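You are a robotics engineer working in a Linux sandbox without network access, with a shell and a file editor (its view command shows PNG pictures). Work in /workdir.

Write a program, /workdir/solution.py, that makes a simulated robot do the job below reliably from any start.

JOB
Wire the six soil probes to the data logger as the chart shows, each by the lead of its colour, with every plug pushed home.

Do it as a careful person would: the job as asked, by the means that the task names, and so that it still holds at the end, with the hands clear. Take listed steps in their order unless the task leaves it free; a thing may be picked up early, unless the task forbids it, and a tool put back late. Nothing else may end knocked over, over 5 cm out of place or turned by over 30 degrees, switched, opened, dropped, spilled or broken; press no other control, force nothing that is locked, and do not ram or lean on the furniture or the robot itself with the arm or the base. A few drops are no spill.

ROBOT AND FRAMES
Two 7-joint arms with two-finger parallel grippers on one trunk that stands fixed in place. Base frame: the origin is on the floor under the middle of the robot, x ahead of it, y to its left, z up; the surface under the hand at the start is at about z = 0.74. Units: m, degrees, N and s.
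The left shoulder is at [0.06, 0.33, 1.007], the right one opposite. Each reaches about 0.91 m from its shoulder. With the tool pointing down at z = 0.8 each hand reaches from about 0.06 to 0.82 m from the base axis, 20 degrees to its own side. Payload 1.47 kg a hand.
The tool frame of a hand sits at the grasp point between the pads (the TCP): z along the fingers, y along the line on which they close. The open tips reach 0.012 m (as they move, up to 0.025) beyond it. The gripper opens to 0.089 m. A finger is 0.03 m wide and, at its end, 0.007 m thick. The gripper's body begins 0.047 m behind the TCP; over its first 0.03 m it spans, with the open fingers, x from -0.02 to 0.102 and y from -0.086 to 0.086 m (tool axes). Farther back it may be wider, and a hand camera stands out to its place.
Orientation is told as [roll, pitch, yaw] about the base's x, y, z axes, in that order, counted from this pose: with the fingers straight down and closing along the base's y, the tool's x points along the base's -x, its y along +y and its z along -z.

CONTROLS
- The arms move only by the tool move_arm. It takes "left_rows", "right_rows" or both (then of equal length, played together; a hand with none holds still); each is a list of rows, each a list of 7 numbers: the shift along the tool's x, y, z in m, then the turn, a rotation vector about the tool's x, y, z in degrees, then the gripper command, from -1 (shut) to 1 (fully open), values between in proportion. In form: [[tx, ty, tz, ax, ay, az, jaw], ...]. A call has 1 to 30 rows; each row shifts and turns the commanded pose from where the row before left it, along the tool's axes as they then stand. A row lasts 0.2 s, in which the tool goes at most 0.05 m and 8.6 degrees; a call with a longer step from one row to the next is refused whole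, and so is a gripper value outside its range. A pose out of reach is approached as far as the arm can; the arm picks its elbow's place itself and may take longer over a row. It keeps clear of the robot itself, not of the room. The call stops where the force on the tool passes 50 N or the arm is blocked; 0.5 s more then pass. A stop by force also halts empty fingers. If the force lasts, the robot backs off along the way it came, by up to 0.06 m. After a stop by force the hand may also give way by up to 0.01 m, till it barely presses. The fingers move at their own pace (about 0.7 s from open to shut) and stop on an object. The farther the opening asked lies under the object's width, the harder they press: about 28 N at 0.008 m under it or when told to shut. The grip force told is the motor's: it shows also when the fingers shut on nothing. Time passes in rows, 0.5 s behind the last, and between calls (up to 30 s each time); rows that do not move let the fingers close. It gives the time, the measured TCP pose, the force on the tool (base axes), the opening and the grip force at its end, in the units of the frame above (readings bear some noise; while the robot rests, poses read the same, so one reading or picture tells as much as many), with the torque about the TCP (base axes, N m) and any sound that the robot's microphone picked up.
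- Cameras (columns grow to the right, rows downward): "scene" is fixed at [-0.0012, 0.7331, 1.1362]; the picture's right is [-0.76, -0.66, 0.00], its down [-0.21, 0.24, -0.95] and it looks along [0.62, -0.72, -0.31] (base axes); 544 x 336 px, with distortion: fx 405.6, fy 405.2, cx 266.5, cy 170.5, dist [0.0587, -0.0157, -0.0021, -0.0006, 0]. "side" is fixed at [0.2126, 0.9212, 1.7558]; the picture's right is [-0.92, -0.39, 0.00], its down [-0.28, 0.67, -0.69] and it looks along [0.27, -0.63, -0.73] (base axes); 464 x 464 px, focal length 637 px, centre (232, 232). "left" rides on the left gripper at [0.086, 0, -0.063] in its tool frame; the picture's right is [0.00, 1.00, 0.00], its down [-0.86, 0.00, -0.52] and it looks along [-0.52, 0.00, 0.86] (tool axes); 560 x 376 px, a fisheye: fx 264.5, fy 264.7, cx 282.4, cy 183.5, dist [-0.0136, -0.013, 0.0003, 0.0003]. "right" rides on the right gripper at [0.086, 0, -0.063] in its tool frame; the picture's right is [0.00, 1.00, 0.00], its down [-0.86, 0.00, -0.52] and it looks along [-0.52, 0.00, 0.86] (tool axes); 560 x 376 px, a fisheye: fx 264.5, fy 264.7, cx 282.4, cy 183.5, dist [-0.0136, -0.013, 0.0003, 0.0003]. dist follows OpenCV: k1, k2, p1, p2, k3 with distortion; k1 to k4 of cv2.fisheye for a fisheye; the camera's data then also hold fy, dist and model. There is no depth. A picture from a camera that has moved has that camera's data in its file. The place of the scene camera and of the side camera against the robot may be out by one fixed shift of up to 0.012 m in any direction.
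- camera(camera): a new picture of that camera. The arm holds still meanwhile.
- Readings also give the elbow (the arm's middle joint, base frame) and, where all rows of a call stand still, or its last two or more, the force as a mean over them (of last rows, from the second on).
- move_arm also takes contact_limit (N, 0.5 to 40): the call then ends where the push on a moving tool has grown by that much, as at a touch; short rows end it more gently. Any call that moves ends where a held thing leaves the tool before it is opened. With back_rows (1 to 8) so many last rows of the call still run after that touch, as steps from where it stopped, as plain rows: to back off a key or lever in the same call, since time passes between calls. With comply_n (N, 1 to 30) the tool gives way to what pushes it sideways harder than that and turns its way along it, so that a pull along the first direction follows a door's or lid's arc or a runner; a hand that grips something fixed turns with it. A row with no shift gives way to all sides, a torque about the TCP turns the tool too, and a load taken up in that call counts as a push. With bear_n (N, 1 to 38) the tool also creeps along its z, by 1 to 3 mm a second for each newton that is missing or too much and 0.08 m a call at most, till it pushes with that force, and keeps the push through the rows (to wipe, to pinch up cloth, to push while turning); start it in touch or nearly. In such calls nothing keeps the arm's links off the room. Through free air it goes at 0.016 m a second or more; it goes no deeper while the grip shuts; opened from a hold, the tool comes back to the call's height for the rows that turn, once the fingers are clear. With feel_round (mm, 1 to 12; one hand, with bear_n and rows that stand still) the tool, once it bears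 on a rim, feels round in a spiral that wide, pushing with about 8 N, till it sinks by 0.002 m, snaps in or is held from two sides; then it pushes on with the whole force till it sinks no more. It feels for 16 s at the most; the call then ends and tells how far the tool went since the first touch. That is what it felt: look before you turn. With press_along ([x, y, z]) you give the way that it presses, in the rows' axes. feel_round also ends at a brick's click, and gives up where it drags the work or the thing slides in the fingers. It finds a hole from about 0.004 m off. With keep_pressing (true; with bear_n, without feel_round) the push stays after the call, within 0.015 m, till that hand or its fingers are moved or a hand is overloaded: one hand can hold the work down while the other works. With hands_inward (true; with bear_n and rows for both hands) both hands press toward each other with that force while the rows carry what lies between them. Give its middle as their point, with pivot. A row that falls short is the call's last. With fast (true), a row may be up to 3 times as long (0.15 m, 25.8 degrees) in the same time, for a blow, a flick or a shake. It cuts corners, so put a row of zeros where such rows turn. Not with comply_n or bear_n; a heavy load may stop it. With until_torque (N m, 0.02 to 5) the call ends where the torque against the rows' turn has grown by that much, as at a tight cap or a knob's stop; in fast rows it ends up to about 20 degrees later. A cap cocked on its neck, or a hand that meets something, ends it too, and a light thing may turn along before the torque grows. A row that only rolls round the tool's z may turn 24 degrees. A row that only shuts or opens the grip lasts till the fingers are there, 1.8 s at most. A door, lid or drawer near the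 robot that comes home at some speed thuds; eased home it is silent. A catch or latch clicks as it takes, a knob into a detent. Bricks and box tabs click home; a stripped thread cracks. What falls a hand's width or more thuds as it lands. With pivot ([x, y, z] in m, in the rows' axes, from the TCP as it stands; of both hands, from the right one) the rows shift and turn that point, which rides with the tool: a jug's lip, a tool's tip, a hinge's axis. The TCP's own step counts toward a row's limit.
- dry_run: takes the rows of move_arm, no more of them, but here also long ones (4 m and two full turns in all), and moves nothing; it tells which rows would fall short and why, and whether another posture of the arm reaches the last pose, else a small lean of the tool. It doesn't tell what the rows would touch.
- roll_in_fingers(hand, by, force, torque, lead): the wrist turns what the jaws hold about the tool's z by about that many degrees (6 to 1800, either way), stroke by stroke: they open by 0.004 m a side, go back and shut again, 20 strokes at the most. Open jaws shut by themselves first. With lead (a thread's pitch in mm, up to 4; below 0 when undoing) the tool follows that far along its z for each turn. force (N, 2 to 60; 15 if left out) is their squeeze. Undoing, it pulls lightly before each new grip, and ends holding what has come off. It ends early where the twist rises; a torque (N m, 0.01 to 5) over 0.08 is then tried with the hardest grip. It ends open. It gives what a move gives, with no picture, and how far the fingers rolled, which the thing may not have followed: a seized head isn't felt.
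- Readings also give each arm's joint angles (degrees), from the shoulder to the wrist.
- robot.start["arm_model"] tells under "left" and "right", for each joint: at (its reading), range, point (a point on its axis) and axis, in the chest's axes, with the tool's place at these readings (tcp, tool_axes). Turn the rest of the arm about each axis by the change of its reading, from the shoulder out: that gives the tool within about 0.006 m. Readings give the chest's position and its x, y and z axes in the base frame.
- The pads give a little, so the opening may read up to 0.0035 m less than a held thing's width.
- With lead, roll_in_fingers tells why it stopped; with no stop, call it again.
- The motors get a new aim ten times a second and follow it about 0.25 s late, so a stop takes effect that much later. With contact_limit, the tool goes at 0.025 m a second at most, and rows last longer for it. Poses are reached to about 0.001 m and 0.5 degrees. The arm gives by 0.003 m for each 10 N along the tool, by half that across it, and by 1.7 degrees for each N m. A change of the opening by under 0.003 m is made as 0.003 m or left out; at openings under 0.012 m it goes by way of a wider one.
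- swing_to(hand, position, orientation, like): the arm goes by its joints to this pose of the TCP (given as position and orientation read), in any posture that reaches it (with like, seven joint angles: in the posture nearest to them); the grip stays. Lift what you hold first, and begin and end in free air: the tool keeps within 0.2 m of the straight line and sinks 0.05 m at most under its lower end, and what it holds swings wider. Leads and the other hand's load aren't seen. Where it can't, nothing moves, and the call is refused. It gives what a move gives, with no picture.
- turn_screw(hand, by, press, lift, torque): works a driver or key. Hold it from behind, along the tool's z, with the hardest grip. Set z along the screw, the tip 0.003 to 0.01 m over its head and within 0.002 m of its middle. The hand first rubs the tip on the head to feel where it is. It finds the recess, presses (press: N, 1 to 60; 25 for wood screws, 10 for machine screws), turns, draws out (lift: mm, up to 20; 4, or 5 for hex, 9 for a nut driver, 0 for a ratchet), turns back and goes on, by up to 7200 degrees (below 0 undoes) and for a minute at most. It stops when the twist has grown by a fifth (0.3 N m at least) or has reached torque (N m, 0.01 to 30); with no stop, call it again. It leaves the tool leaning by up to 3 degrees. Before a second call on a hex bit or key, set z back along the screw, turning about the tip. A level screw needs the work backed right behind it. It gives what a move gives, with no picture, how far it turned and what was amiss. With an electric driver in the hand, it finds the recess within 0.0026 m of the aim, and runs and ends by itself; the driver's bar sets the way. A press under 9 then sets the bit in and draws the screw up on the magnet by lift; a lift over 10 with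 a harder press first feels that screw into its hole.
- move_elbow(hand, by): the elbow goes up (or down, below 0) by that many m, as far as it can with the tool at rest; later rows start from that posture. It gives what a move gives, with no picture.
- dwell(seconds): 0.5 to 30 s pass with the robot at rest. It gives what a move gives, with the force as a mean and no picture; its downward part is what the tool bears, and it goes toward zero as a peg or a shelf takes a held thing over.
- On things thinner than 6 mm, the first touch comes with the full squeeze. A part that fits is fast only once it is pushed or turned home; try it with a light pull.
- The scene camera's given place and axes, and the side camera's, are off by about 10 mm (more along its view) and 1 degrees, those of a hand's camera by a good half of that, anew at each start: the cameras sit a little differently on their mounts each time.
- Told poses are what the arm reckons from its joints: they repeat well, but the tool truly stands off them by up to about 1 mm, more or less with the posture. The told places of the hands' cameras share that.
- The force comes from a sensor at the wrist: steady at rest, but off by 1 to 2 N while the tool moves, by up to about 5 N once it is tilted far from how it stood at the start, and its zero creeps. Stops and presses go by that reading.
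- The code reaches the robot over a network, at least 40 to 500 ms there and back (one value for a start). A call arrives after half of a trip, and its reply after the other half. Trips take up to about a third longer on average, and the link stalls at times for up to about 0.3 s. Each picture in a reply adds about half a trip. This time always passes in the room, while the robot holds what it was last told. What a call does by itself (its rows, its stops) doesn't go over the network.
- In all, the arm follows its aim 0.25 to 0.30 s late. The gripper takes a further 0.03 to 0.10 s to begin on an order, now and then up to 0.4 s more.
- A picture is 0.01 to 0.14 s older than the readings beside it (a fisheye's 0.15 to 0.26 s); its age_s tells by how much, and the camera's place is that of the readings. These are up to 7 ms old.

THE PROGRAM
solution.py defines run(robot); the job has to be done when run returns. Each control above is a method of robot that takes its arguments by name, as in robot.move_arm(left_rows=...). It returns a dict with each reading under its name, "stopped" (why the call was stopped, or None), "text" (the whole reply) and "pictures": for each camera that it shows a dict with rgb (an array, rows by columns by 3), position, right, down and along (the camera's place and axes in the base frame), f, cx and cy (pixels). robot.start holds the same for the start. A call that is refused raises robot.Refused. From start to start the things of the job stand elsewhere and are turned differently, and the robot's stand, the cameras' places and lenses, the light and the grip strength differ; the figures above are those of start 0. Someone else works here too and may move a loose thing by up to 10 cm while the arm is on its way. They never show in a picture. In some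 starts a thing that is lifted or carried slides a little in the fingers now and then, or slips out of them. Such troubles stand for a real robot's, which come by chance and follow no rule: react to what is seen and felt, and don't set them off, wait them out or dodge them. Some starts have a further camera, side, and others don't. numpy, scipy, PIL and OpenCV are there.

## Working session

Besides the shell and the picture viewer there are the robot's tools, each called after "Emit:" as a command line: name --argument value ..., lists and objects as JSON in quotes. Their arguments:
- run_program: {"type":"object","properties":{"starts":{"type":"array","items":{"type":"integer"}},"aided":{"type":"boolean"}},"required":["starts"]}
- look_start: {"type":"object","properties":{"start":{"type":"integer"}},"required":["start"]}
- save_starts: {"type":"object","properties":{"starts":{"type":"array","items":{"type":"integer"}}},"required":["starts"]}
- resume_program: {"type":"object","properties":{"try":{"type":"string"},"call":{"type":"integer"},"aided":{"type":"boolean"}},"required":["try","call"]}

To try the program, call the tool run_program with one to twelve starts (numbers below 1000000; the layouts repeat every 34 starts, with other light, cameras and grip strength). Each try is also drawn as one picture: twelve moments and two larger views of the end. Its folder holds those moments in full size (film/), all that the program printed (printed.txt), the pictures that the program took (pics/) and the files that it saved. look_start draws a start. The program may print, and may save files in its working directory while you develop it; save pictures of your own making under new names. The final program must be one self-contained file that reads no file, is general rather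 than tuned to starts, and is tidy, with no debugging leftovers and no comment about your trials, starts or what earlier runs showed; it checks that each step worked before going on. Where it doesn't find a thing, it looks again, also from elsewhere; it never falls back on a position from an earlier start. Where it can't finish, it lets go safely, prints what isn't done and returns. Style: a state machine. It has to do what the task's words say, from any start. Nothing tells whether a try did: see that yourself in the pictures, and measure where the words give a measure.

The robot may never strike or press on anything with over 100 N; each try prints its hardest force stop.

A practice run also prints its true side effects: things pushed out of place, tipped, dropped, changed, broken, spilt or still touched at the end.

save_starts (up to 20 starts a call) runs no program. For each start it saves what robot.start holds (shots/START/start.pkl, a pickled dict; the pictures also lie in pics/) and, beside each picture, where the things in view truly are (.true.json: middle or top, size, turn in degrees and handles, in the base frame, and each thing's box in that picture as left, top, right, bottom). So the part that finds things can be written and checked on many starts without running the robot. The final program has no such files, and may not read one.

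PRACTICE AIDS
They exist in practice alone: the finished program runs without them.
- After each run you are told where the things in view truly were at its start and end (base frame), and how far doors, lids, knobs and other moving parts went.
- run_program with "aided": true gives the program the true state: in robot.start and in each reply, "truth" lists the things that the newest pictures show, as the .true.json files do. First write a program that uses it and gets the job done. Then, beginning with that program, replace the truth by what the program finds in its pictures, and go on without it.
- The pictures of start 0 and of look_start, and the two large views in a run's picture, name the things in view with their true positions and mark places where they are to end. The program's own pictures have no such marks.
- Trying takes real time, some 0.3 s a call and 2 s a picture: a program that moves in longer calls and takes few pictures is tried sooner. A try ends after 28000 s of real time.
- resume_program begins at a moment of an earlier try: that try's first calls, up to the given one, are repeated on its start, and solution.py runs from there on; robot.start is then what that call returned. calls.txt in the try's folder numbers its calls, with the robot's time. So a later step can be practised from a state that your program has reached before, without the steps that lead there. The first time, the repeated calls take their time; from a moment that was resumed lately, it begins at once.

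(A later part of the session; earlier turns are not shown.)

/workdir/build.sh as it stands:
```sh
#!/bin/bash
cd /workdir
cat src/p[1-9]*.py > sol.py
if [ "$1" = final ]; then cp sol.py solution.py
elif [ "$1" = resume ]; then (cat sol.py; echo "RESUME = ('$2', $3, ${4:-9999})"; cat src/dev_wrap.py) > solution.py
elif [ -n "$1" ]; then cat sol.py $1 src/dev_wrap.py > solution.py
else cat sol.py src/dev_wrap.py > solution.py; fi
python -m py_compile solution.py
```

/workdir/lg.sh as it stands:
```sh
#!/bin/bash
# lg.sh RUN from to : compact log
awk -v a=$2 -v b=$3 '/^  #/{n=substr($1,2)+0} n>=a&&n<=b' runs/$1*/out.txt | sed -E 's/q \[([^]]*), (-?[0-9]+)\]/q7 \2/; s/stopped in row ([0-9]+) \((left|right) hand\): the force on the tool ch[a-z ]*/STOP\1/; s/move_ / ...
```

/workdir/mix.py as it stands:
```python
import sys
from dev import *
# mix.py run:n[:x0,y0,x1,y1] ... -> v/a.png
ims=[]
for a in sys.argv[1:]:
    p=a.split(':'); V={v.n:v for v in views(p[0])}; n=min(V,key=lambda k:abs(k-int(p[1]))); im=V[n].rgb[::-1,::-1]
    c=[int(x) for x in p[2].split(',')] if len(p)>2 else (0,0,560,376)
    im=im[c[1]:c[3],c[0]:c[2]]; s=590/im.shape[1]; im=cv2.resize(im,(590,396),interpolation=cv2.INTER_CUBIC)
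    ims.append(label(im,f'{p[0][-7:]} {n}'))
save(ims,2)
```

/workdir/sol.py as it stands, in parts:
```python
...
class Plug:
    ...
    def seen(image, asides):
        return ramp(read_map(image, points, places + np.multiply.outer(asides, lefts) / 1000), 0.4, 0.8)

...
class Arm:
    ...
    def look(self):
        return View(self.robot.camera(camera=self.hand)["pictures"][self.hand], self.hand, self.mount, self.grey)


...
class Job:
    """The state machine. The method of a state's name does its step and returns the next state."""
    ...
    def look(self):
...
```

Emit:
run_program --starts '[57,68,69,71,72,73,74,75,76,77,79,86]'

```text
start 57: the program ran to its end; ended at 1317 s after 601 calls; force stops 0; side effects: none; picture: runs/080_start57/film.png
truly, at the start (base frame, m): probe lead middle [0.48, 0.316, 0.742]; probe plug middle [0.422, 0.167, 0.746], turned 155.0 degrees; probe plug middle [0.459, 0.157, 0.746], turned -4.0 degrees; probe lead middle [0.549, 0.259, 0.742]; probe plug middle [0.523, 0.1, 0.746], turned 157.0 degrees; probe plug middle [0.561, 0.099, 0.746], turned 17.0 degrees; probe lead middle [0.613, 0.333, 0.742]; probe plug middle [0.578, 0.18, 0.746], turned 151.0 degrees; probe plug middle [0.614, 0.17, 0.746], turned -5.0 degrees; probe lead middle [0.411, -0.221, 0.742]; probe plug middle [0.434, -0.061, 0.746], turned -15.0 degrees; probe plug middle [0.471, -0.072, 0.746], turned -15.0 degrees; probe lead middle [0.497, -0.143, 0.742]; probe plug middle [0.517, 0.016, 0.746], turned 9.0 degrees; probe plug middle [0.554, 0.007, 0.746], turned 142.0 degrees; probe lead middle [0.614, -0.095, 0.742]
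truly, at the end (base frame, m): probe lead middle [0.522, 0.292, 0.763]; probe plug middle [0.641, 0.441, 0.785], turned 109.0 degrees; probe plug middle [0.653, 0.166, 0.785], turned 98.0 degrees; probe lead middle [0.501, 0.287, 0.757]; probe plug middle [0.649, 0.211, 0.785], turned 100.0 degrees; probe plug middle [0.651, 0.372, 0.785], turned -162.0 degrees; probe lead middle [0.527, 0.187, 0.758]; probe plug middle [0.662, 0.303, 0.785], turned 101.0 degrees; probe plug middle [0.663, 0.076, 0.785], turned -85.0 degrees; probe lead middle [0.546, -0.054, 0.762]; probe plug middle [0.657, -0.095, 0.785], turned 88.0 degrees; probe plug middle [0.658, 0.121, 0.785], turned 97.0 degrees; probe lead middle [0.513, -0.102, 0.757]; probe plug middle [0.672, -0.013, 0.785], turned -83.0 degrees; probe plug middle [0.658, -0.165, 0.785], turned -72.0 degrees; probe lead middle [0.599, -0.12, 0.762]
 0 not done 602 calls 1137 s

start 68: the program ran to its end; ended at 1596 s after 633 calls; force stops 0; side effects: none; picture: runs/080_start68/film.png
truly, at the start (base frame, m): probe lead middle [0.404, 0.375, 0.74]; probe plug middle [0.433, 0.201, 0.746], turned -166.0 degrees; probe plug middle [0.465, 0.25, 0.747], turned -176.0 degrees; probe lead middle [0.588, 0.433, 0.742]; probe plug middle [0.529, 0.284, 0.746], turned 105.0 degrees; probe plug middle [0.566, 0.274, 0.746], turned 48.0 degrees; probe lead middle [0.492, 0.281, 0.744]; probe plug middle [0.523, 0.131, 0.746], turned 22.0 degrees; probe plug middle [0.563, 0.129, 0.746], turned 23.0 degrees; probe lead middle [0.423, -0.098, 0.742]; probe plug middle [0.425, 0.063, 0.746], turned 0.0 degrees; probe plug middle [0.463, 0.058, 0.746], turned 165.0 degrees; probe lead middle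 [0.551, -0.173, 0.743]; probe plug middle [0.515, -0.012, 0.746], turned 10.0 degrees; probe plug middle [0.538, -0.018, 0.746], turned 9.0 degrees; probe lead middle [0.58, -0.108, 0.746]
truly, at the end (base frame, m): probe lead middle [0.553, 0.294, 0.762]; probe plug middle [0.638, 0.435, 0.785], turned -70.0 degrees; probe plug middle [0.688, 0.165, 0.785], turned -111.0 degrees; probe lead middle [0.526, 0.292, 0.756]; probe plug middle [0.688, 0.21, 0.785], turned -91.0 degrees; probe plug middle [0.662, 0.37, 0.785], turned 113.0 degrees; probe lead middle [0.539, 0.181, 0.757]; probe plug middle [0.686, 0.075, 0.785], turned 90.0 degrees; probe plug middle [0.686, 0.304, 0.785], turned 112.0 degrees; probe lead middle [0.544, 0.019, 0.758]; probe plug middle [0.673, -0.1, 0.785], turned -97.0 degrees; probe plug middle [0.687, 0.12, 0.785], turned 72.0 degrees; probe lead middle [0.52, -0.077, 0.758]; probe plug middle [0.683, -0.015, 0.785], turned -90.0 degrees; probe plug middle [0.662, -0.169, 0.785], turned 79.0 degrees; probe lead middle [0.547, -0.091, 0.763]
GRIP: the red plug is not held well enough to be pushed
GRIP: the fingers don't get the yellow plug alone
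GRIP: the fingers don't get the yellow plug alone
GRIP: the fingers don't get the yellow plug alone
 0 not done 634 calls 1299 s

start 69: the program ran to its end; ended at 1481 s after 633 calls; force stops 0; side effects: none; picture: runs/080_start69/film.png
truly, at the start (base frame, m): probe lead middle [0.305, 0.198, 0.742]; probe plug middle [0.317, 0.038, 0.746], turned -169.0 degrees; probe plug middle [0.355, 0.045, 0.746], turned -169.0 degrees; probe lead middle [0.453, 0.228, 0.743]; probe plug middle [0.404, 0.073, 0.747], turned -136.0 degrees; probe plug middle [0.446, 0.068, 0.747], turned -34.0 degrees; probe lead middle [0.406, 0.137, 0.743]; probe plug middle [0.465, -0.016, 0.746], turned -161.0 degrees; probe plug middle [0.496, 0.01, 0.746], turned 32.0 degrees; probe lead middle [0.369, -0.243, 0.744]; probe plug middle [0.318, -0.088, 0.746], turned -164.0 degrees; probe plug middle [0.354, -0.085, 0.746], turned -176.0 degrees; probe lead middle [0.381, -0.234, 0.744]; probe plug middle [0.41, -0.076, 0.746], turned 156.0 degrees; probe plug middle [0.448, -0.088, 0.746], turned 165.0 degrees; probe lead middle [0.553, -0.288, 0.742]
truly, at the end (base frame, m): probe lead middle [0.445, 0.151, 0.761]; probe plug middle [0.571, 0.292, 0.785], turned -84.0 degrees; probe plug middle [0.572, 0.018, 0.785], turned 93.0 degrees; probe lead middle [0.424, 0.142, 0.757]; probe plug middle [0.572, 0.063, 0.785], turned -86.0 degrees; probe plug middle [0.58, 0.223, 0.785], turned -88.0 degrees; probe lead middle [0.434, 0.048, 0.757]; probe plug middle [0.571, -0.072, 0.785], turned 91.0 degrees; probe plug middle [0.589, 0.153, 0.785], turned 99.0 degrees; probe lead middle [0.482, -0.225, 0.764]; probe plug middle [0.567, -0.262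, 0.785], turned 98.0 degrees; probe plug middle [0.572, -0.027, 0.785], turned 91.0 degrees; probe lead middle [0.434, -0.289, 0.757]; probe plug middle [0.572, -0.162, 0.785], turned -88.0 degrees; probe plug middle [0.577, -0.331, 0.785], turned 39.0 degrees; probe lead middle [0.526, -0.298, 0.758]
GRIP: the yellow plug is not held well enough to be pushed
GRIP: the fingers don't get the purple plug alone
 0 not done 634 calls 1259 s

start 71: the program ran to its end; ended at 1387 s after 615 calls; force stops 0; side effects: none; picture: runs/080_start71/film.png
truly, at the start (base frame, m): probe lead middle [0.405, 0.329, 0.74]; probe plug middle [0.455, 0.176, 0.746], turned -154.0 degrees; probe plug middle [0.489, 0.193, 0.746], turned -154.0 degrees; probe lead middle [0.556, 0.219, 0.744]; probe plug middle [0.498, 0.06, 0.746], turned 158.0 degrees; probe plug middle [0.553, 0.066, 0.747], turned -40.0 degrees; probe lead middle [0.583, 0.213, 0.743]; probe plug middle [0.602, 0.053, 0.746], turned 12.0 degrees; probe plug middle [0.64, 0.063, 0.746], turned 14.0 degrees; probe lead middle [0.54, -0.337, 0.743]; probe plug middle [0.455, -0.2, 0.746], turned 29.0 degrees; probe plug middle [0.49, -0.184, 0.747], turned 27.0 degrees; probe lead middle [0.528, -0.229, 0.744]; probe plug middle [0.516, -0.066, 0.746], turned -176.0 degrees; probe plug middle [0.55, -0.073, 0.746], turned 178.0 degrees; probe lead middle [0.628, -0.237, 0.742]
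truly, at the end (base frame, m): probe lead middle [0.535, 0.193, 0.762]; probe plug middle [0.659, 0.33, 0.785], turned -89.0 degrees; probe plug middle [0.663, 0.062, 0.785], turned 95.0 degrees; probe lead middle [0.518, 0.186, 0.757]; probe plug middle [0.661, 0.261, 0.785], turned -91.0 degrees; probe plug middle [0.663, 0.107, 0.785], turned 92.0 degrees; probe lead middle [0.524, 0.075, 0.756]; probe plug middle [0.663, -0.028, 0.785], turned 91.0 degrees; probe plug middle [0.662, 0.191, 0.785], turned 100.0 degrees; probe lead middle [0.569, -0.154, 0.767]; probe plug middle [0.656, -0.199, 0.785], turned -54.0 degrees; probe plug middle [0.663, 0.017, 0.785], turned 90.0 degrees; probe lead middle [0.514, -0.189, 0.761]; probe plug middle [0.656, -0.269, 0.785], turned 43.0 degrees; probe plug middle [0.663, -0.118, 0.785], turned -89.0 degrees; probe lead middle [0.534, -0.203, 0.764]
GRIP: the red plug has slipped in the fingers
 0 not done 616 calls 1197 s

start 72: the program ran to its end; ended at 1379 s after 655 calls; force stops 0; side effects: none; picture: runs/080_start72/film.png
truly, at the start (base frame, m): probe lead middle [0.432, 0.302, 0.742]; probe plug middle [0.369, 0.154, 0.746], turned 154.0 degrees; probe plug middle [0.405, 0.144, 0.746], turned -6.0 degrees; probe lead middle [0.537, 0.274, 0.745]; probe plug middle [0.461, 0.135, 0.746], turned -17.0 degrees; probe plug middle [0.497, 0.119, 0.746], turned -21.0 degrees; probe lead middle [0.556, 0.371, 0.742]; probe plug middle [0.528, 0.212, 0.746], turned 143.0 degrees; probe plug middle [0.566, 0.21, 0.746], turned 5.0 degrees; probe lead middle [0.431, -0.147, 0.742]; probe plug middle [0.374, 0.003, 0.746], turned 16.0 degrees; probe plug middle [0.41, 0.013, 0.746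], turned 179.0 degrees; probe lead middle [0.425, -0.193, 0.745]; probe plug middle [0.477, -0.04, 0.747], turned 167.0 degrees; probe plug middle [0.504, -0.059, 0.746], turned 162.0 degrees; probe lead middle [0.535, -0.099, 0.742]
truly, at the end (base frame, m): probe lead middle [0.471, 0.291, 0.761]; probe plug middle [0.581, 0.431, 0.785], turned 106.0 degrees; probe plug middle [0.612, 0.173, 0.785], turned 91.0 degrees; probe lead middle [0.463, 0.316, 0.756]; probe plug middle [0.616, 0.218, 0.785], turned -96.0 degrees; probe plug middle [0.592, 0.362, 0.785], turned 102.0 degrees; probe lead middle [0.458, 0.183, 0.759]; probe plug middle [0.607, 0.083, 0.785], turned 87.0 degrees; probe plug middle [0.603, 0.293, 0.785], turned 100.0 degrees; probe lead middle [0.499, -0.051, 0.764]; probe plug middle [0.597, -0.103, 0.785], turned -85.0 degrees; probe plug middle [0.61, 0.128, 0.785], turned 75.0 degrees; probe lead middle [0.448, -0.099, 0.76]; probe plug middle [0.6, -0.006, 0.785], turned -96.0 degrees; probe plug middle [0.6, -0.173, 0.785], turned 89.0 degrees; probe lead middle [0.546, -0.138, 0.765]
GRIP: the yellow plug is not held well enough to be pushed
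FEEL: the purple plug doesn't find its socket
 0 not done 656 calls 1276 s

start 73: the program ran to its end; ended at 1269 s after 571 calls; force stops 0; side effects: none; picture: runs/080_start73/film.png
truly, at the start (base frame, m): probe lead middle [0.408, 0.244, 0.743]; probe plug middle [0.39, 0.079, 0.747], turned 112.0 degrees; probe plug middle [0.427, 0.09, 0.747], turned 180.0 degrees; probe lead middle [0.452, 0.241, 0.743]; probe plug middle [0.467, 0.082, 0.747], turned 9.0 degrees; probe plug middle [0.502, 0.087, 0.747], turned 16.0 degrees; probe lead middle [0.588, 0.164, 0.742]; probe plug middle [0.567, 0.011, 0.746], turned 139.0 degrees; probe plug middle [0.604, 0.002, 0.746], turned 3.0 degrees; probe lead middle [0.381, -0.188, 0.742]; probe plug middle [0.365, -0.028, 0.746], turned 6.0 degrees; probe plug middle [0.403, -0.029, 0.746], turned 171.0 degrees; probe lead middle [0.522, -0.309, 0.742]; probe plug middle [0.471, -0.168, 0.746], turned 57.0 degrees; probe plug middle [0.503, -0.148, 0.746], turned 177.0 degrees; probe lead middle [0.541, -0.202, 0.742]
truly, at the end (base frame, m): probe lead middle [0.503, 0.202, 0.762]; probe plug middle [0.624, 0.342, 0.785], turned 99.0 degrees; probe plug middle [0.635, 0.064, 0.785], turned 94.0 degrees; probe lead middle [0.48, 0.214, 0.757]; probe plug middle [0.635, 0.11, 0.785], turned -92.0 degrees; probe plug middle [0.619, 0.272, 0.785], turned 89.0 degrees; probe lead middle [0.539, 0.131, 0.764]; probe plug middle [0.635, -0.025, 0.785], turned -90.0 degrees; probe plug middle [0.614, 0.203, 0.785], turned 85.0 degrees; probe lead middle [0.56, -0.152, 0.781]; probe plug middle [0.64, -0.196, 0.785], turned 84.0 degrees; probe plug middle [0.635, 0.019, 0.785],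 turned 90.0 degrees; probe lead middle [0.495, -0.19, 0.758]; probe plug middle [0.634, -0.116, 0.785], turned -89.0 degrees; probe plug middle [0.632, -0.266, 0.785], turned -32.0 degrees; probe lead middle [0.526, -0.201, 0.759]
 0 not done 572 calls 1153 s

start 74: the program ran to its end; ended at 1320 s after 633 calls; force stops 0; side effects: none; picture: runs/080_start74/film.png
truly, at the start (base frame, m): probe lead middle [0.486, 0.312, 0.742]; probe plug middle [0.39, 0.183, 0.746], turned 140.0 degrees; probe plug middle [0.423, 0.164, 0.746], turned -20.0 degrees; probe lead middle [0.501, 0.185, 0.742]; probe plug middle [0.438, 0.037, 0.746], turned 154.0 degrees; probe plug middle [0.474, 0.026, 0.746], turned -6.0 degrees; probe lead middle [0.573, 0.174, 0.742]; probe plug middle [0.547, 0.015, 0.746], turned 167.0 degrees; probe plug middle [0.585, 0.013, 0.746], turned 8.0 degrees; probe lead middle [0.351, -0.297, 0.738]; probe plug middle [0.373, -0.136, 0.75], turned -18.0 degrees; probe plug middle [0.428, -0.156, 0.746], turned -20.0 degrees; probe lead middle [0.358, -0.19, 0.74]; probe plug middle [0.433, -0.047, 0.746], turned -32.0 degrees; probe plug middle [0.464, -0.07, 0.746], turned -27.0 degrees; probe lead middle [0.601, -0.231, 0.742]
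truly, at the end (base frame, m): probe lead middle [0.493, 0.19, 0.76]; probe plug middle [0.614, 0.33, 0.785], turned 106.0 degrees; probe plug middle [0.619, 0.063, 0.785], turned 91.0 degrees; probe lead middle [0.477, 0.195, 0.757]; probe plug middle [0.618, 0.26, 0.785], turned 104.0 degrees; probe plug middle [0.62, 0.108, 0.785], turned -92.0 degrees; probe lead middle [0.512, 0.116, 0.768]; probe plug middle [0.618, -0.027, 0.785], turned -90.0 degrees; probe plug middle [0.622, 0.19, 0.785], turned 93.0 degrees; probe lead middle [0.5, -0.132, 0.76]; probe plug middle [0.63, -0.2, 0.785], turned -93.0 degrees; probe plug middle [0.618, 0.018, 0.785], turned -96.0 degrees; probe lead middle [0.476, -0.196, 0.758]; probe plug middle [0.626, -0.27, 0.785], turned -92.0 degrees; probe plug middle [0.618, -0.117, 0.785], turned -89.0 degrees; probe lead middle [0.505, -0.172, 0.759]
GRIP: the purple plug is not held well enough to be pushed
GRIP: the fingers don't get the white plug alone
 0 not done 634 calls 1167 s

start 75: the program ran to its end; ended at 1759 s after 695 calls; force stops 0; side effects: none; picture: runs/080_start75/film.png
truly, at the start (base frame, m): probe lead middle [0.457, 0.309, 0.742]; probe plug middle [0.445, 0.149, 0.746], turned 172.0 degrees; probe plug middle [0.483, 0.15, 0.746], turned 13.0 degrees; probe lead middle [0.565, 0.179, 0.742]; probe plug middle [0.508, 0.042, 0.746], turned 80.0 degrees; probe plug middle [0.539, 0.019, 0.746], turned -6.0 degrees; probe lead middle [0.618, 0.18, 0.742]; probe plug middle [0.588, 0.022, 0.746], turned 152.0 degrees; probe plug middle [0.626, 0.019, 0.746], turned 20.0 degrees; probe lead middle [0.488, -0.249, 0.742]; probe plug middle [0.422, -0.103, 0.746], turned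 49.0 degrees; probe plug middle [0.458, -0.091, 0.746], turned 165.0 degrees; probe lead middle [0.548, -0.233, 0.742]; probe plug middle [0.5, -0.078, 0.746], turned 18.0 degrees; probe plug middle [0.537, -0.074, 0.746], turned 11.0 degrees; probe lead middle [0.617, -0.267, 0.744]
truly, at the end (base frame, m): probe lead middle [0.511, 0.205, 0.764]; probe plug middle [0.636, 0.349, 0.785], turned 109.0 degrees; probe plug middle [0.641, 0.077, 0.785], turned 92.0 degrees; probe lead middle [0.498, 0.184, 0.766]; probe plug middle [0.641, 0.122, 0.785], turned -89.0 degrees; probe plug middle [0.651, 0.28, 0.785], turned -79.0 degrees; probe lead middle [0.522, 0.11, 0.758]; probe plug middle [0.64, -0.013, 0.785], turned 94.0 degrees; probe plug middle [0.666, 0.212, 0.785], turned 103.0 degrees; probe lead middle [0.531, -0.096, 0.759]; probe plug middle [0.686, -0.199, 0.785], turned 79.0 degrees; probe plug middle [0.641, 0.031, 0.785], turned -85.0 degrees; probe lead middle [0.517, -0.208, 0.759]; probe plug middle [0.677, -0.269, 0.785], turned 21.0 degrees; probe plug middle [0.641, -0.104, 0.785], turned -88.0 degrees; probe lead middle [0.532, -0.203, 0.765]
GRIP: the fingers don't get the purple plug alone
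GRIP: the fingers don't get the green plug alone
GRIP: the blue plug is not held well enough to be pushed
 0 not done 696 calls 1370 s

start 76: the program ran to its end; ended at 1446 s after 668 calls; force stops 0; side effects: none; picture: runs/080_start76/film.png
truly, at the start (base frame, m): probe lead middle [0.451, 0.234, 0.743]; probe plug middle [0.444, 0.075, 0.746], turned 3.0 degrees; probe plug middle [0.48, 0.074, 0.746], turned 2.0 degrees; probe lead middle [0.478, 0.265, 0.743]; probe plug middle [0.52, 0.113, 0.747], turned -130.0 degrees; probe plug middle [0.559, 0.123, 0.746], turned 24.0 degrees; probe lead middle [0.613, 0.167, 0.742]; probe plug middle [0.586, 0.011, 0.746], turned 157.0 degrees; probe plug middle [0.624, 0.005, 0.746], turned 1.0 degrees; probe lead middle [0.492, -0.161, 0.742]; probe plug middle [0.506, -0.036, 0.746], turned 61.0 degrees; probe plug middle [0.538, -0.015, 0.746], turned -165.0 degrees; probe lead middle [0.541, -0.318, 0.742]; probe plug middle [0.505, -0.161, 0.746], turned -180.0 degrees; probe plug middle [0.543, -0.157, 0.746], turned 169.0 degrees; probe lead middle [0.638, -0.297, 0.742]
truly, at the end (base frame, m): probe lead middle [0.544, 0.138, 0.76]; probe plug middle [0.653, 0.287, 0.785], turned 102.0 degrees; probe plug middle [0.686, 0.018, 0.785], turned 92.0 degrees; probe lead middle [0.523, 0.121, 0.757]; probe plug middle [0.685, 0.064, 0.785], turned 93.0 degrees; probe plug middle [0.664, 0.218, 0.785], turned 102.0 degrees; probe lead middle [0.537, 0.02, 0.758]; probe plug middle [0.689, -0.071, 0.785], turned 93.0 degrees; probe plug middle [0.675, 0.149, 0.785], turned 100.0 degrees; probe lead middle [0.559, -0.133, 0.756]; probe plug middle [0.683, -0.251, 0.785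], turned -83.0 degrees; probe plug middle [0.687, -0.027, 0.785], turned -70.0 degrees; probe lead middle [0.541, -0.239, 0.76]; probe plug middle [0.682, -0.321, 0.785], turned -80.0 degrees; probe plug middle [0.691, -0.161, 0.785], turned -84.0 degrees; probe lead middle [0.557, -0.251, 0.769]
 0 not done 669 calls 1224 s

start 77: the program ran to its end; ended at 2127 s after 983 calls; force stops 0; side effects: none; picture: runs/080_start77/film.png
truly, at the start (base frame, m): probe lead middle [0.478, 0.246, 0.742]; probe plug middle [0.422, 0.095, 0.746], turned 156.0 degrees; probe plug middle [0.459, 0.086, 0.746], turned -4.0 degrees; probe lead middle [0.557, 0.216, 0.742]; probe plug middle [0.516, 0.06, 0.746], turned 162.0 degrees; probe plug middle [0.554, 0.055, 0.746], turned 2.0 degrees; probe lead middle [0.652, 0.219, 0.792]; probe plug middle [0.601, 0.092, 0.746], turned 165.0 degrees; probe plug middle [0.639, 0.082, 0.746], turned -10.0 degrees; probe lead middle [0.435, -0.301, 0.743]; probe plug middle [0.447, -0.127, 0.747], turned -13.0 degrees; probe plug middle [0.504, -0.17, 0.747], turned -12.0 degrees; probe lead middle [0.484, -0.195, 0.742]; probe plug middle [0.502, -0.035, 0.746], turned -3.0 degrees; probe plug middle [0.539, -0.043, 0.746], turned 155.0 degrees; probe lead middle [0.592, -0.25, 0.742]
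truly, at the end (base frame, m): probe lead middle [0.542, 0.247, 0.765]; probe plug middle [0.657, 0.381, 0.785], turned 95.0 degrees; probe plug middle [0.673, 0.117, 0.785], turned 91.0 degrees; probe lead middle [0.514, 0.245, 0.759]; probe plug middle [0.673, 0.162, 0.785], turned -90.0 degrees; probe plug middle [0.657, 0.311, 0.785], turned 165.0 degrees; probe lead middle [0.519, 0.145, 0.756]; probe plug middle [0.673, 0.027, 0.785], turned 91.0 degrees; probe plug middle [0.656, 0.241, 0.785], turned 94.0 degrees; probe lead middle [0.555, -0.065, 0.766]; probe plug middle [0.661, -0.154, 0.785], turned -86.0 degrees; probe plug middle [0.673, 0.072, 0.785], turned -84.0 degrees; probe lead middle [0.531, -0.16, 0.754]; probe plug middle [0.669, -0.224, 0.785], turned 51.0 degrees; probe plug middle [0.673, -0.063, 0.785], turned -87.0 degrees; probe lead middle [0.577, -0.143, 0.77]
GRIP: the fingers don't get the purple plug alone
GRIP: the fingers don't get the purple plug alone
GRIP: the fingers don't get the purple plug alone
GRIP: the fingers don't get the purple plug alone
GRIP: the fingers don't get the purple plug alone
GRIP: the fingers don't get the purple plug alone
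GRIP: the fingers don't get the purple plug alone
GRIP: the fingers don't get the purple plug alone
 0 not done 984 calls 2070 s

start 79: the program ran to its end; ended at 1814 s after 764 calls; force stops 0; side effects: none; picture: runs/080_start79/film.png
truly, at the start (base frame, m): probe lead middle [0.478, 0.278, 0.742]; probe plug middle [0.381, 0.15, 0.746], turned 84.0 degrees; probe plug middle [0.414, 0.131, 0.746], turned 97.0 degrees; probe lead middle [0.43, 0.214, 0.745]; probe plug middle [0.405, 0.058, 0.746], turned 173.0 degrees; probe plug middle [0.443, 0.056, 0.746], turned 14.0 degrees; probe lead middle [0.587, 0.29, 0.742]; probe plug middle [0.558, 0.134, 0.746], turned 160.0 degrees; probe plug middle [0.596, 0.13, 0.746], turned 6.0 degrees; probe lead middle [0.376, -0.26, 0.746]; probe plug middle [0.363, -0.105, 0.746], turned -14.0 degrees; probe plug middle [0.416, -0.098, 0.747], turned -10.0 degrees; probe lead middle [0.411, -0.23, 0.743]; probe plug middle [0.452, -0.072, 0.746], turned -21.0 degrees; probe plug middle [0.486, -0.091, 0.746], turned -15.0 degrees; probe lead middle [0.563, -0.247, 0.742]
truly, at the end (base frame, m): probe lead middle [0.477, 0.238, 0.761]; probe plug middle [0.623, 0.117, 0.785], turned -76.0 degrees; probe plug middle [0.613, 0.378, 0.785], turned -89.0 degrees; probe lead middle [0.555, 0.162, 0.786]; probe plug middle [0.625, 0.309, 0.785], turned -84.0 degrees; probe plug middle [0.622, 0.162, 0.785], turned 95.0 degrees; probe lead middle [0.511, 0.074, 0.762]; probe plug middle [0.623, 0.027, 0.785], turned 99.0 degrees; probe plug middle [0.637, 0.24, 0.785], turned 102.0 degrees; probe lead middle [0.496, -0.062, 0.758]; probe plug middle [0.609, -0.147, 0.785], turned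 76.0 degrees; probe plug middle [0.623, 0.072, 0.785], turned -86.0 degrees; probe lead middle [0.474, -0.107, 0.759]; probe plug middle [0.623, -0.062, 0.785], turned -90.0 degrees; probe plug middle [0.609, -0.217, 0.785], turned -86.0 degrees; probe lead middle [0.486, -0.149, 0.761]
GRIP: the blue plug is not held well enough to be pushed
PUT_DOWN: the hand with the white plug is held back
GRIP: the fingers don't get the white plug alone
GRIP: the fingers don't get the red plug alone
GRIP: the fingers don't get the red plug alone
 0 not done 765 calls 1670 s

start 86: the program ran to its end; ended at 1808 s after 867 calls; force stops 0; side effects: none; picture: runs/080_start86/film.png
truly, at the start (base frame, m): probe lead middle [0.336, 0.215, 0.742]; probe plug middle [0.339, 0.054, 0.746], turned 178.0 degrees; probe plug middle [0.377, 0.06, 0.746], turned 18.0 degrees; probe lead middle [0.46, 0.357, 0.742]; probe plug middle [0.422, 0.201, 0.746], turned 154.0 degrees; probe plug middle [0.46, 0.197, 0.746], turned 13.0 degrees; probe lead middle [0.502, 0.259, 0.742]; probe plug middle [0.439, 0.114, 0.746], turned 146.0 degrees; probe plug middle [0.474, 0.099, 0.746], turned -15.0 degrees; probe lead middle [0.375, -0.2, 0.742]; probe plug middle [0.346, -0.042, 0.746], turned 37.0 degrees; probe plug middle [0.384, -0.039, 0.746], turned 148.0 degrees; probe lead middle [0.426, -0.151, 0.742]; probe plug middle [0.414, 0.004, 0.746], turned 164.0 degrees; probe plug middle [0.452, 0.01, 0.746], turned -11.0 degrees; probe lead middle [0.497, -0.24, 0.742]
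truly, at the end (base frame, m): probe lead middle [0.423, 0.238, 0.762]; probe plug middle [0.542, 0.389, 0.785], turned 139.0 degrees; probe plug middle [0.555, 0.117, 0.785], turned 102.0 degrees; probe lead middle [0.409, 0.248, 0.756]; probe plug middle [0.548, 0.161, 0.785], turned -80.0 degrees; probe plug middle [0.565, 0.323, 0.785], turned -77.0 degrees; probe lead middle [0.432, 0.134, 0.759]; probe plug middle [0.569, 0.028, 0.785], turned 100.0 degrees; probe plug middle [0.588, 0.257, 0.785], turned 110.0 degrees; probe lead middle [0.44, -0.046, 0.756]; probe plug middle [0.581, -0.159, 0.785], turned -92.0 degrees; probe plug middle [0.562, 0.073, 0.785], turned 95.0 degrees; probe lead middle [0.428, -0.129, 0.758]; probe plug middle [0.583, -0.061, 0.785], turned -76.0 degrees; probe plug middle [0.569, -0.228, 0.785], turned 74.0 degrees; probe lead middle [0.447, -0.152, 0.76]
GRIP: the yellow plug is not held well enough to be pushed
GRIP: the fingers don't get the yellow plug alone
FEEL: the yellow plug doesn't find its socket
GRIP: the yellow plug is not where it was
FEEL: the yellow plug doesn't find its socket
 0 not done 868 calls 1658 s
```

```bash
cd /workdir; ls runs/080_start77 | head -20; python sl.py 080_start77 | cut -c1-220; python sl.py 080_start86 | grep -n '!' | cut -c1-330;  python sl.py 080_start72 | grep -A3 'FEEL' | cut -c1-330
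```

```text
calls.txt
film
film.png
log.pkl
out.txt
pics
printed.txt
snap
solution.py
boxes [(0.668, 0.312, -0.6), (0.684, 0.051, 0.0), (0.681, -0.222, 6.2)]
47 red 0.423,0.096,-104 c0.09 >0.0 l-60 (7,0,9,0) d5.2(3.9|2) 10.9 SNAP 14.0
87 blue 0.446,-0.128,76 c0.03 >2.0 r-60 (7,0,9,0) d4.8(2.4|5) 10.2 12.6 SNAP 14.7
125 green 0.638,0.084,-105 c0.19 >0.2 r-60 (0,20,9,0) relay
156 green 0.590,0.015,-105 c0.02 >0.2 l-60 (7,0,9,0) d5.6(2.8|4) 10.7 13.6 SNAP 15.5
193 yellow 0.555,0.056,-98 c0.01 >0.1 l-60 (7,0,9,0) d4.8(5.0|3) 10.9 SNAP 15.0
230 purple 0.632,-0.097,82 c0.19 >2.2 l-60 (0,-20,9,0) relay
264 white 0.501,-0.035,76 c0.02 >2.1 r-60 (7,0,9,0) d6.2(3.5|3) 14.2 SNAP 16.0
297 purple 0.596,-0.071,58 c0.17 >2.2 r-60 (7,0,9,-2) d-0.5(0.1|0) d-0.5(-0.1|0) d-0.4(0.2|-0) d-0.2(-0.1|0) d-0.2(-0.1|-0) d-0.3(-0.3|-0) d2.7(2.1|3) 4.2 4.8 5.8 6.2 6.5 REGRIP @-9.4 !348 REGRIP: the purple plug only ha
370 purple 0.511,-0.085,37 c0.01 >2.2 r-60 (7,0,9,0) d4.7(3.2|1) 9.6 10.4 SNAP 14.3
408 red 0.466,0.128,-94 c0.06 >1.1 l-60 (12,0,9,0) r-7/12 d6.5(2.7|-2) 10.6 11.7 SNAP 14.9
442 green 0.605,0.092,-98 c0.18 >1.3 l-60 (0,0,-5,0) relay
472 green 0.564,0.063,-97 c0.07 >1.3 r-25 (12,0,9,0) r-7/12 d4.3(3.6|2) 10.2 11.0 SNAP 15.1
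510 white 0.539,-0.049,78 c0.05 >1.5 l10 (12,0,9,0) r-14/12 d4.6(3.7|1) 9.2 10.4 12.4 SNAP 15.3
549 yellow 0.525,0.183,-66 c0.23 >1.0 r-25 (0,0,9,0) relay
577 yellow 0.479,0.103,-26 c0.10 >1.0 l10 (12,0,9,0) r20/12 !586 GRIP: the yellow plug is not held well enough to be pushed
602 yellow 0.471,0.036,-32 c0.02 >1.0 l10 (12,0,9,0) r20/12 d5.7(4.2|-1) 9.7 10.4 11.2 12.4 SNAP 15.3
638 blue 0.500,-0.154,128 c0.02 >1.2 l10 (3,0,9,0) d5.6(3.0|5) 13.1 SNAP 15.8
676 purple 0.588,-0.177,168 c0.31 >1.4 r-25 (0,0,-32,0) relay SLIP !692 PUT_DOWN: the purple plug has slipped in the fingers
699 purple 0.557,-0.213,172 c0.55 >1.4 r-25 (0,0,9,0) relay !705 GRIP: the fingers don't get the purple plug alone
711 purple 0.566,-0.208,163 c0.37 >1.4 r-25 (0,0,-16,0) relay !717 GRIP: the fingers don't get the purple plug alone
723 purple 0.566,-0.207,162 c0.57 >1.4 r-25 (0,0,-16,0) relay !729 GRIP: the fingers don't get the purple plug alone
735 purple 0.566,-0.207,162 c0.70 >1.4 r-25 (0,0,-32,0) relay !741 GRIP: the fingers don't get the purple plug alone
747 purple 0.567,-0.207,162 c0.79 >1.4 r-25 (0,-12,9,0) relay !753 GRIP: the fingers don't get the purple plug alone
759 purple 0.565,-0.205,165 c0.86 >1.4 r-25 (0,0,-32,0) relay !766 GRIP: the fingers don't get the purple plug alone
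775 purple 0.565,-0.206,162 c0.99 >1.4 r-25 (0,-20,-16,0) relay !782 GRIP: the fingers don't get the purple plug alone
788 purple 0.567,-0.204,160 c1.00 >1.4 r-25 (0,-12,9,0) relay !795 GRIP: the fingers don't get the purple plug alone
801 purple 0.566,-0.202,158 c0.94 >1.4 r-25 (0,-12,-32,0) relay !807 GRIP: the fingers don't get the purple plug alone
813 purple 0.567,-0.203,157 c1.03 >1.4 r-25 (0,-20,18,0) relay !819 GRIP: the fingers don't get the purple plug alone SEARCH
830 purple 0.561,-0.196,166 c0.95 >1.4 r-25 (0,0,-32,0) relay !837 GRIP: the fingers don't get the purple plug alone
843 purple 0.563,-0.197,162 c1.17 >1.4 r-25 (0,0,-32,0) relay !849 GRIP: the fingers don't get the purple plug alone
855 purple 0.562,-0.198,162 c1.27 >1.4 r-25 (0,-20,18,0) relay !862 GRIP: the fingers don't get the purple plug alone
868 purple 0.558,-0.193,167 c1.18 >1.4 r-25 (0,-16,-5,0) relay !875 GRIP: the fingers don't get the purple plug alone
884 purple 0.562,-0.193,162 c1.28 >1.4 r-25 (0,0,-5,0) relay
909 purple 0.509,-0.222,-158 c0.20 >1.4 r-25 (0,0,-5,0) relay
939 purple 0.495,-0.278,-129 c0.07 >1.4 r-25 (12,0,9,0) r-14/12 d2.9(2.9|3) 9.5 11.4 SNAP 14.4 INSPECT @0.6 @0.3 @1.5 @1.6 @1.2 @1.4 @1.5 @0.1 @1.3 @-1.0 @1.6 @0.2 FINISH
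6:226 yellow 0.459,0.199,-96 c0.11 >0.1 l-60 (7,0,9,0) !235 GRIP: the yellow plug is not held well enough to be pushed
15:572 yellow 0.425,0.226,-96 c0.45 >1.0 l-60 (3,0,9,0) r-14/12 !578 GRIP: the fingers don't get the yellow plug alone
18:641 yellow 0.433,0.113,-92 c0.12 >1.0 r-25 (7,0,9,0) d0.5(0.4|0) d1.5(0.6|1) d0.1(0.2|-0) d1.4(0.0|1) d0.0(0.0|-0) d-0.1(0.1|-0) d0.1(0.6|0) d0.2(0.2|-0) !687 FEEL: the yellow plug doesn't find its socket
19:712 yellow 0.485,0.056,-48 c0.13 >1.0 l-60 (3,0,9,0) r-14/12 !715 GRIP: the yellow plug is not where it was
21:754 yellow 0.399,0.016,-66 c0.05 >1.0 l-60 (3,0,9,0) r-14/12 d1.8(-0.0|-0) d3.6(-0.4|2) d1.7(0.3|-0) d1.7(-0.0|0) d2.7(0.6|2) d1.6(0.1|-0) d1.7(-0.0|-0) d1.6(0.2|-0) !800 FEEL: the yellow plug doesn't find its socket
479 purple 0.540,0.025,86 c0.02 >1.4 l10 (3,0,9,0) d7.7(-0.4|2) d7.1(0.3|0) d7.7(-0.1|1) d6.9(0.2|-0) d6.9(0.1|-0) d7.2(0.1|-0) d7.2(0.2|-0) d7.7(0.4|1) !524 FEEL: the purple plug doesn't find its socket
550 purple 0.475,0.024,62 c0.08 >1.4 l10 (3,0,9,0) d4.0(4.3|1) 9.4 SNAP 13.8 BOX1 +1 -2 +0.0
583 white 0.478,-0.055,74 c0.26 >1.5 l10 (0,0,-5,0) relay
608 white 0.427,-0.024,74 c0.03 >1.5 l10 (3,0,9,0) r-7/12 d3.8(5.2|1) 7.2 8.1 SNAP 12.5 INSPECT @0.2 @1.4 @0.6 @-0.4 @1.1 @1.3 @1.0 @0.7 @1.4 @0.3 @0.5 @1.3 FINISH
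```

View /workdir/runs/080_start77/film.png

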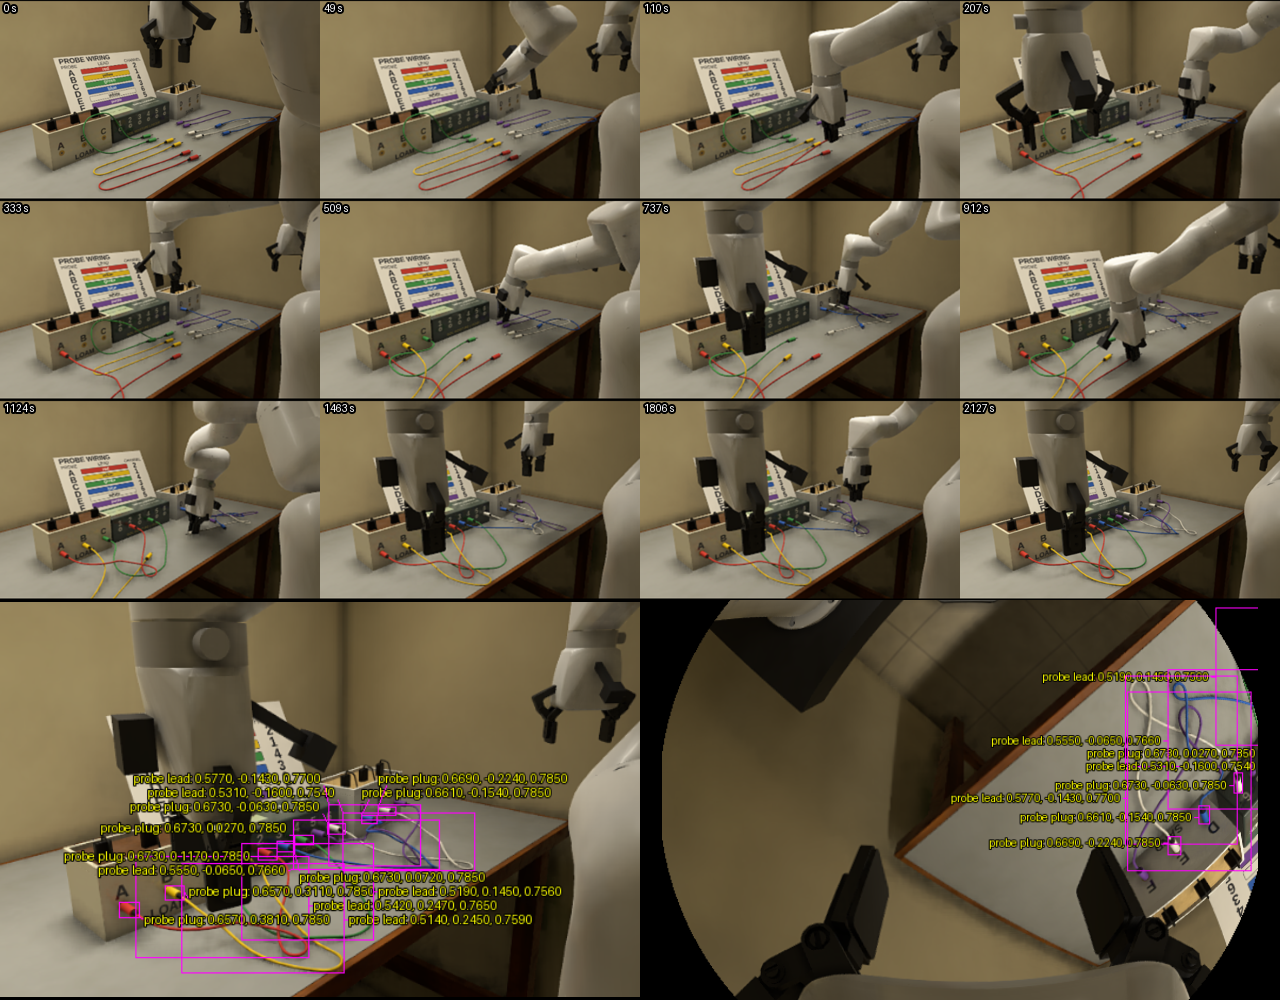

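```bash
cd /workdir && python mix.py 080_start77:711 080_start77:714 080_start86:659 080_start86:772 080_start72:497 080_start86:644; ./lg.sh 080_start77 711 718 150
```

```text
  #711 camera right
 == GRIP purple [ 0.5663 -0.2081  0.7466] yaw 163 sc 0.89 c 0.37 > 1.4 right sw -25 grip (0 0 -16 0) roll None spot [ 0.4922 -0.2255  0.7466] -167 (cp
  #712 r 2 [0.5509 -0.2038 0.8639] [-0.1 -0.3 162.7] q7 8 F [0.5 0.2 0.4] gap 0.0217 t 1548.1 
  #713 r 4 [0.5508 -0.2033 0.8042] [-0.1 -0.3 162.7] q7 4 F [0.4 -0.2 0.1] gap 0.0217 t 1551.6 
  #714 camera right
  #715 r 1 [0.5512 -0.2043 0.783] [-0.1 -0.3 162.7] q7 2 F [0.4 -0.2 0.3] gap 0.0217 t 1553.3 
  #716 r 7 [0.5519 -0.2035 0.7733] [-0.1 -0.2 162.7] q7 2 F [0.6 0.0 2.0] gap 0.0217 t 1555.7 >> STOP7
  #717 r 1 [0.5515 -0.2038 0.774] [-0.1 -0.2 162.8] q7 1 F [0.7 0.0 1.3] gap 0.0217 t 1556.5 
GRIP: the fingers don't get the purple plug alone
 == RECOVER  (cpu 99)
  #718 r 27 [0.5509 -0.2035 0.9304] [0.0 0.2 162.7] q7 13 F [0.1 0.0 -0.1] gap 0.0217 t 1563.4 
```

View /workdir/v/a.png

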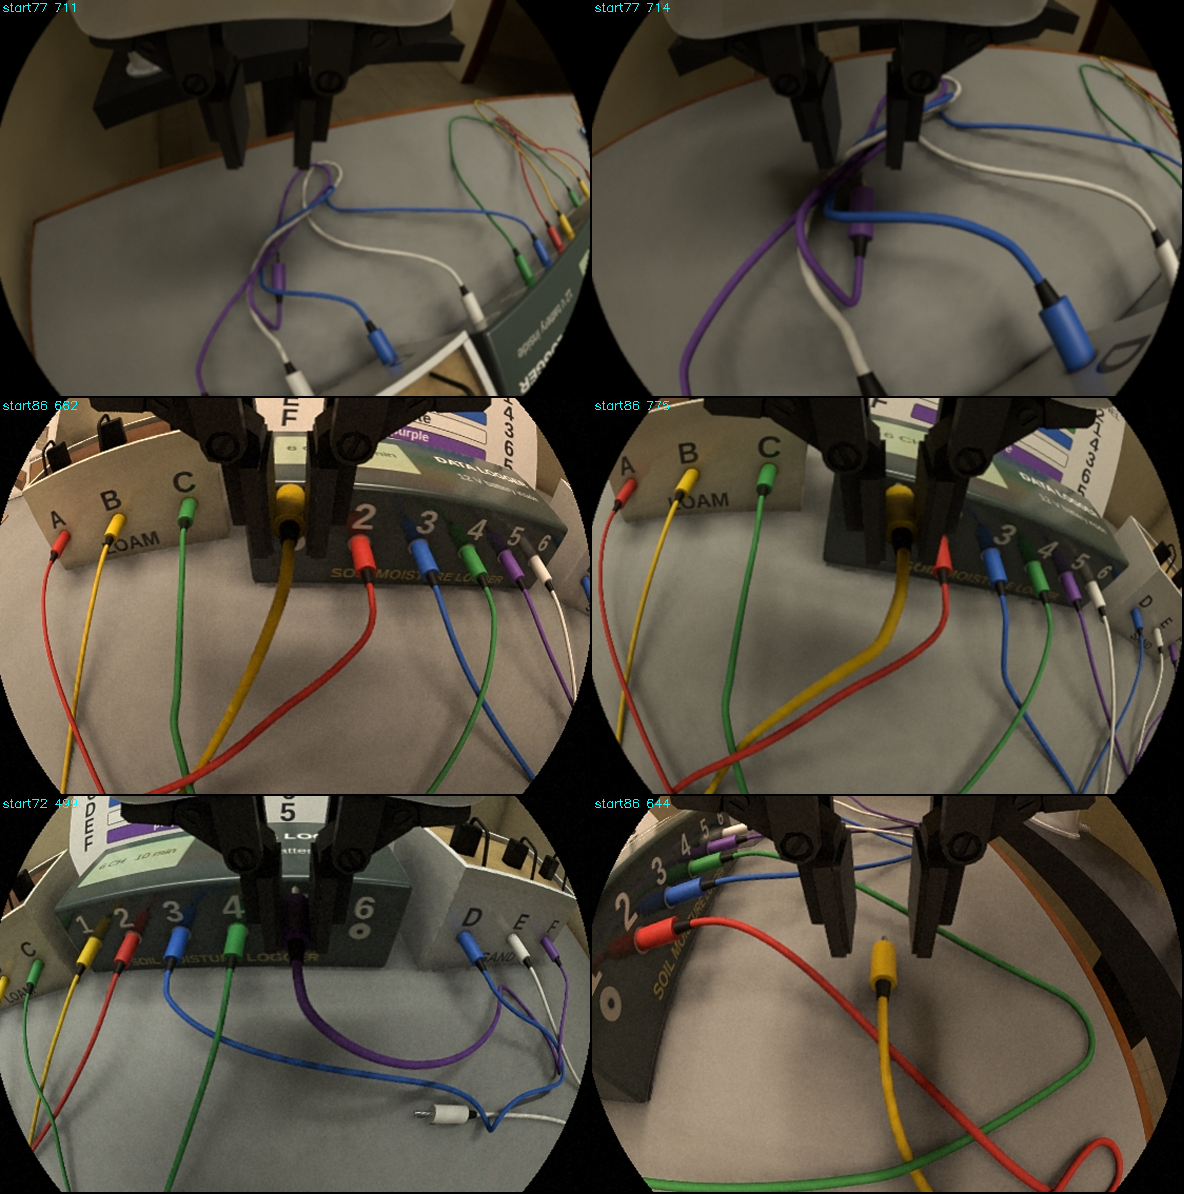

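```bash
cd /workdir && cat > t_ev.py <<'E'
import sys,re,glob,numpy as np,collections
T=collections.Counter()
for d in sorted(sum((glob.glob(f'runs/{p}_*') for p in sys.argv[1:]),[])):
    st=None;n=0;look=None;first=True;S=collections.Counter();seen={}
    for l in open(d+'/out.txt'):
        m=re.match(r'  #(\d+)',l)
        if m: n=int(m.group(1))
        if l.startswith(' =='):
            s=l.split()[1]; S[s]+=1
            m=re.match(r' == (\w+) (\w+) \[ ?(\S+) +(\S+)',l)
            if st=='LOOK' and s=='PLAN' and prev!='PUT_DOWN' and look[1] not in seen: print(d[5:],n,'lost untouched',look[1:])
            if s=='LOOK' and m: look=m.groups()
            if s in('GRIP','RAKE') and m: seen[m.group(2)]=1
            prev,st=st,s
        elif l.startswith('  moved') and st in('AIM','INSPECT') and float(l.split()[1])>0.005: print(d[5:],n,st,l.strip())
        elif not l.startswith(' '): T[re.sub('red|yellow|green|blue|white|purple|left|right','X',l.strip())[:80]]+=1
    if S['HOLD'] or S['RETRY']>1 or S['SURVEY']>1: print(d[5:],'HOLD',S['HOLD'],'RETRY',S['RETRY'],'SURVEY',S['SURVEY'])
for k,v in T.most_common(): print(v,k)
E
python t_ev.py 074 075 076 080
```

```text
074_start62 518 AIM moved 0.04493300555403093
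074_start62 HOLD 0 RETRY 4 SURVEY 1
075_start63 HOLD 0 RETRY 0 SURVEY 41
076_start45 HOLD 0 RETRY 4 SURVEY 1
076_start67 220 lost untouched ('white', '0.4547', '0.0597')
48 GRIP: the fingers don't get the X plug alone
41 LOOK: the X arm fell short of its goal
41 SURVEY: the X arm refused a move (it found no way there; nothing moved)
16 GRIP: the X plug is not held well enough to be pushed
9 REGRIP: the X plug doesn't go home
5 PUT_DOWN: the hand with the X plug is held back
4 FEEL: the X plug doesn't find its socket
3 GRIP: the X arm fell short of its goal
3 GRIP: the hand with the X plug is held back
3 CARRY: the X plug has slipped out of the fingers
3 Not done: the X plug is not home in its logger.
3 FEEL: the X arm was stopped on its way
2 REGRIP: the X plug has fallen off its socket
1 PUSH: the X plug has slipped out of the fingers
1 FINISH: the X arm fell short of its goal
1 FINISH: the X arm refused a move (it found no way there; nothing moved)
1 Not done: no probe is wiX.
1 REGRIP: the X arm fell short of its goal
1 Not done: the X plug is not home in its planter.
1 GRIP: the X plug has slipped in the fingers
1 REGRIP: the X plug only hangs in its socket
1 PUT_DOWN: the X plug has slipped in the fingers
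1 GRIP: the X plug is not where it was
```

```bash
cd /workdir && cat > x_force.py <<'E'

_init = Job.__init__
def _forced(s, robot):
    _init(s, robot); s.logger_slides = True
Job.__init__ = _forced
E
./build.sh x_force.py
```

```text
(no output)
```

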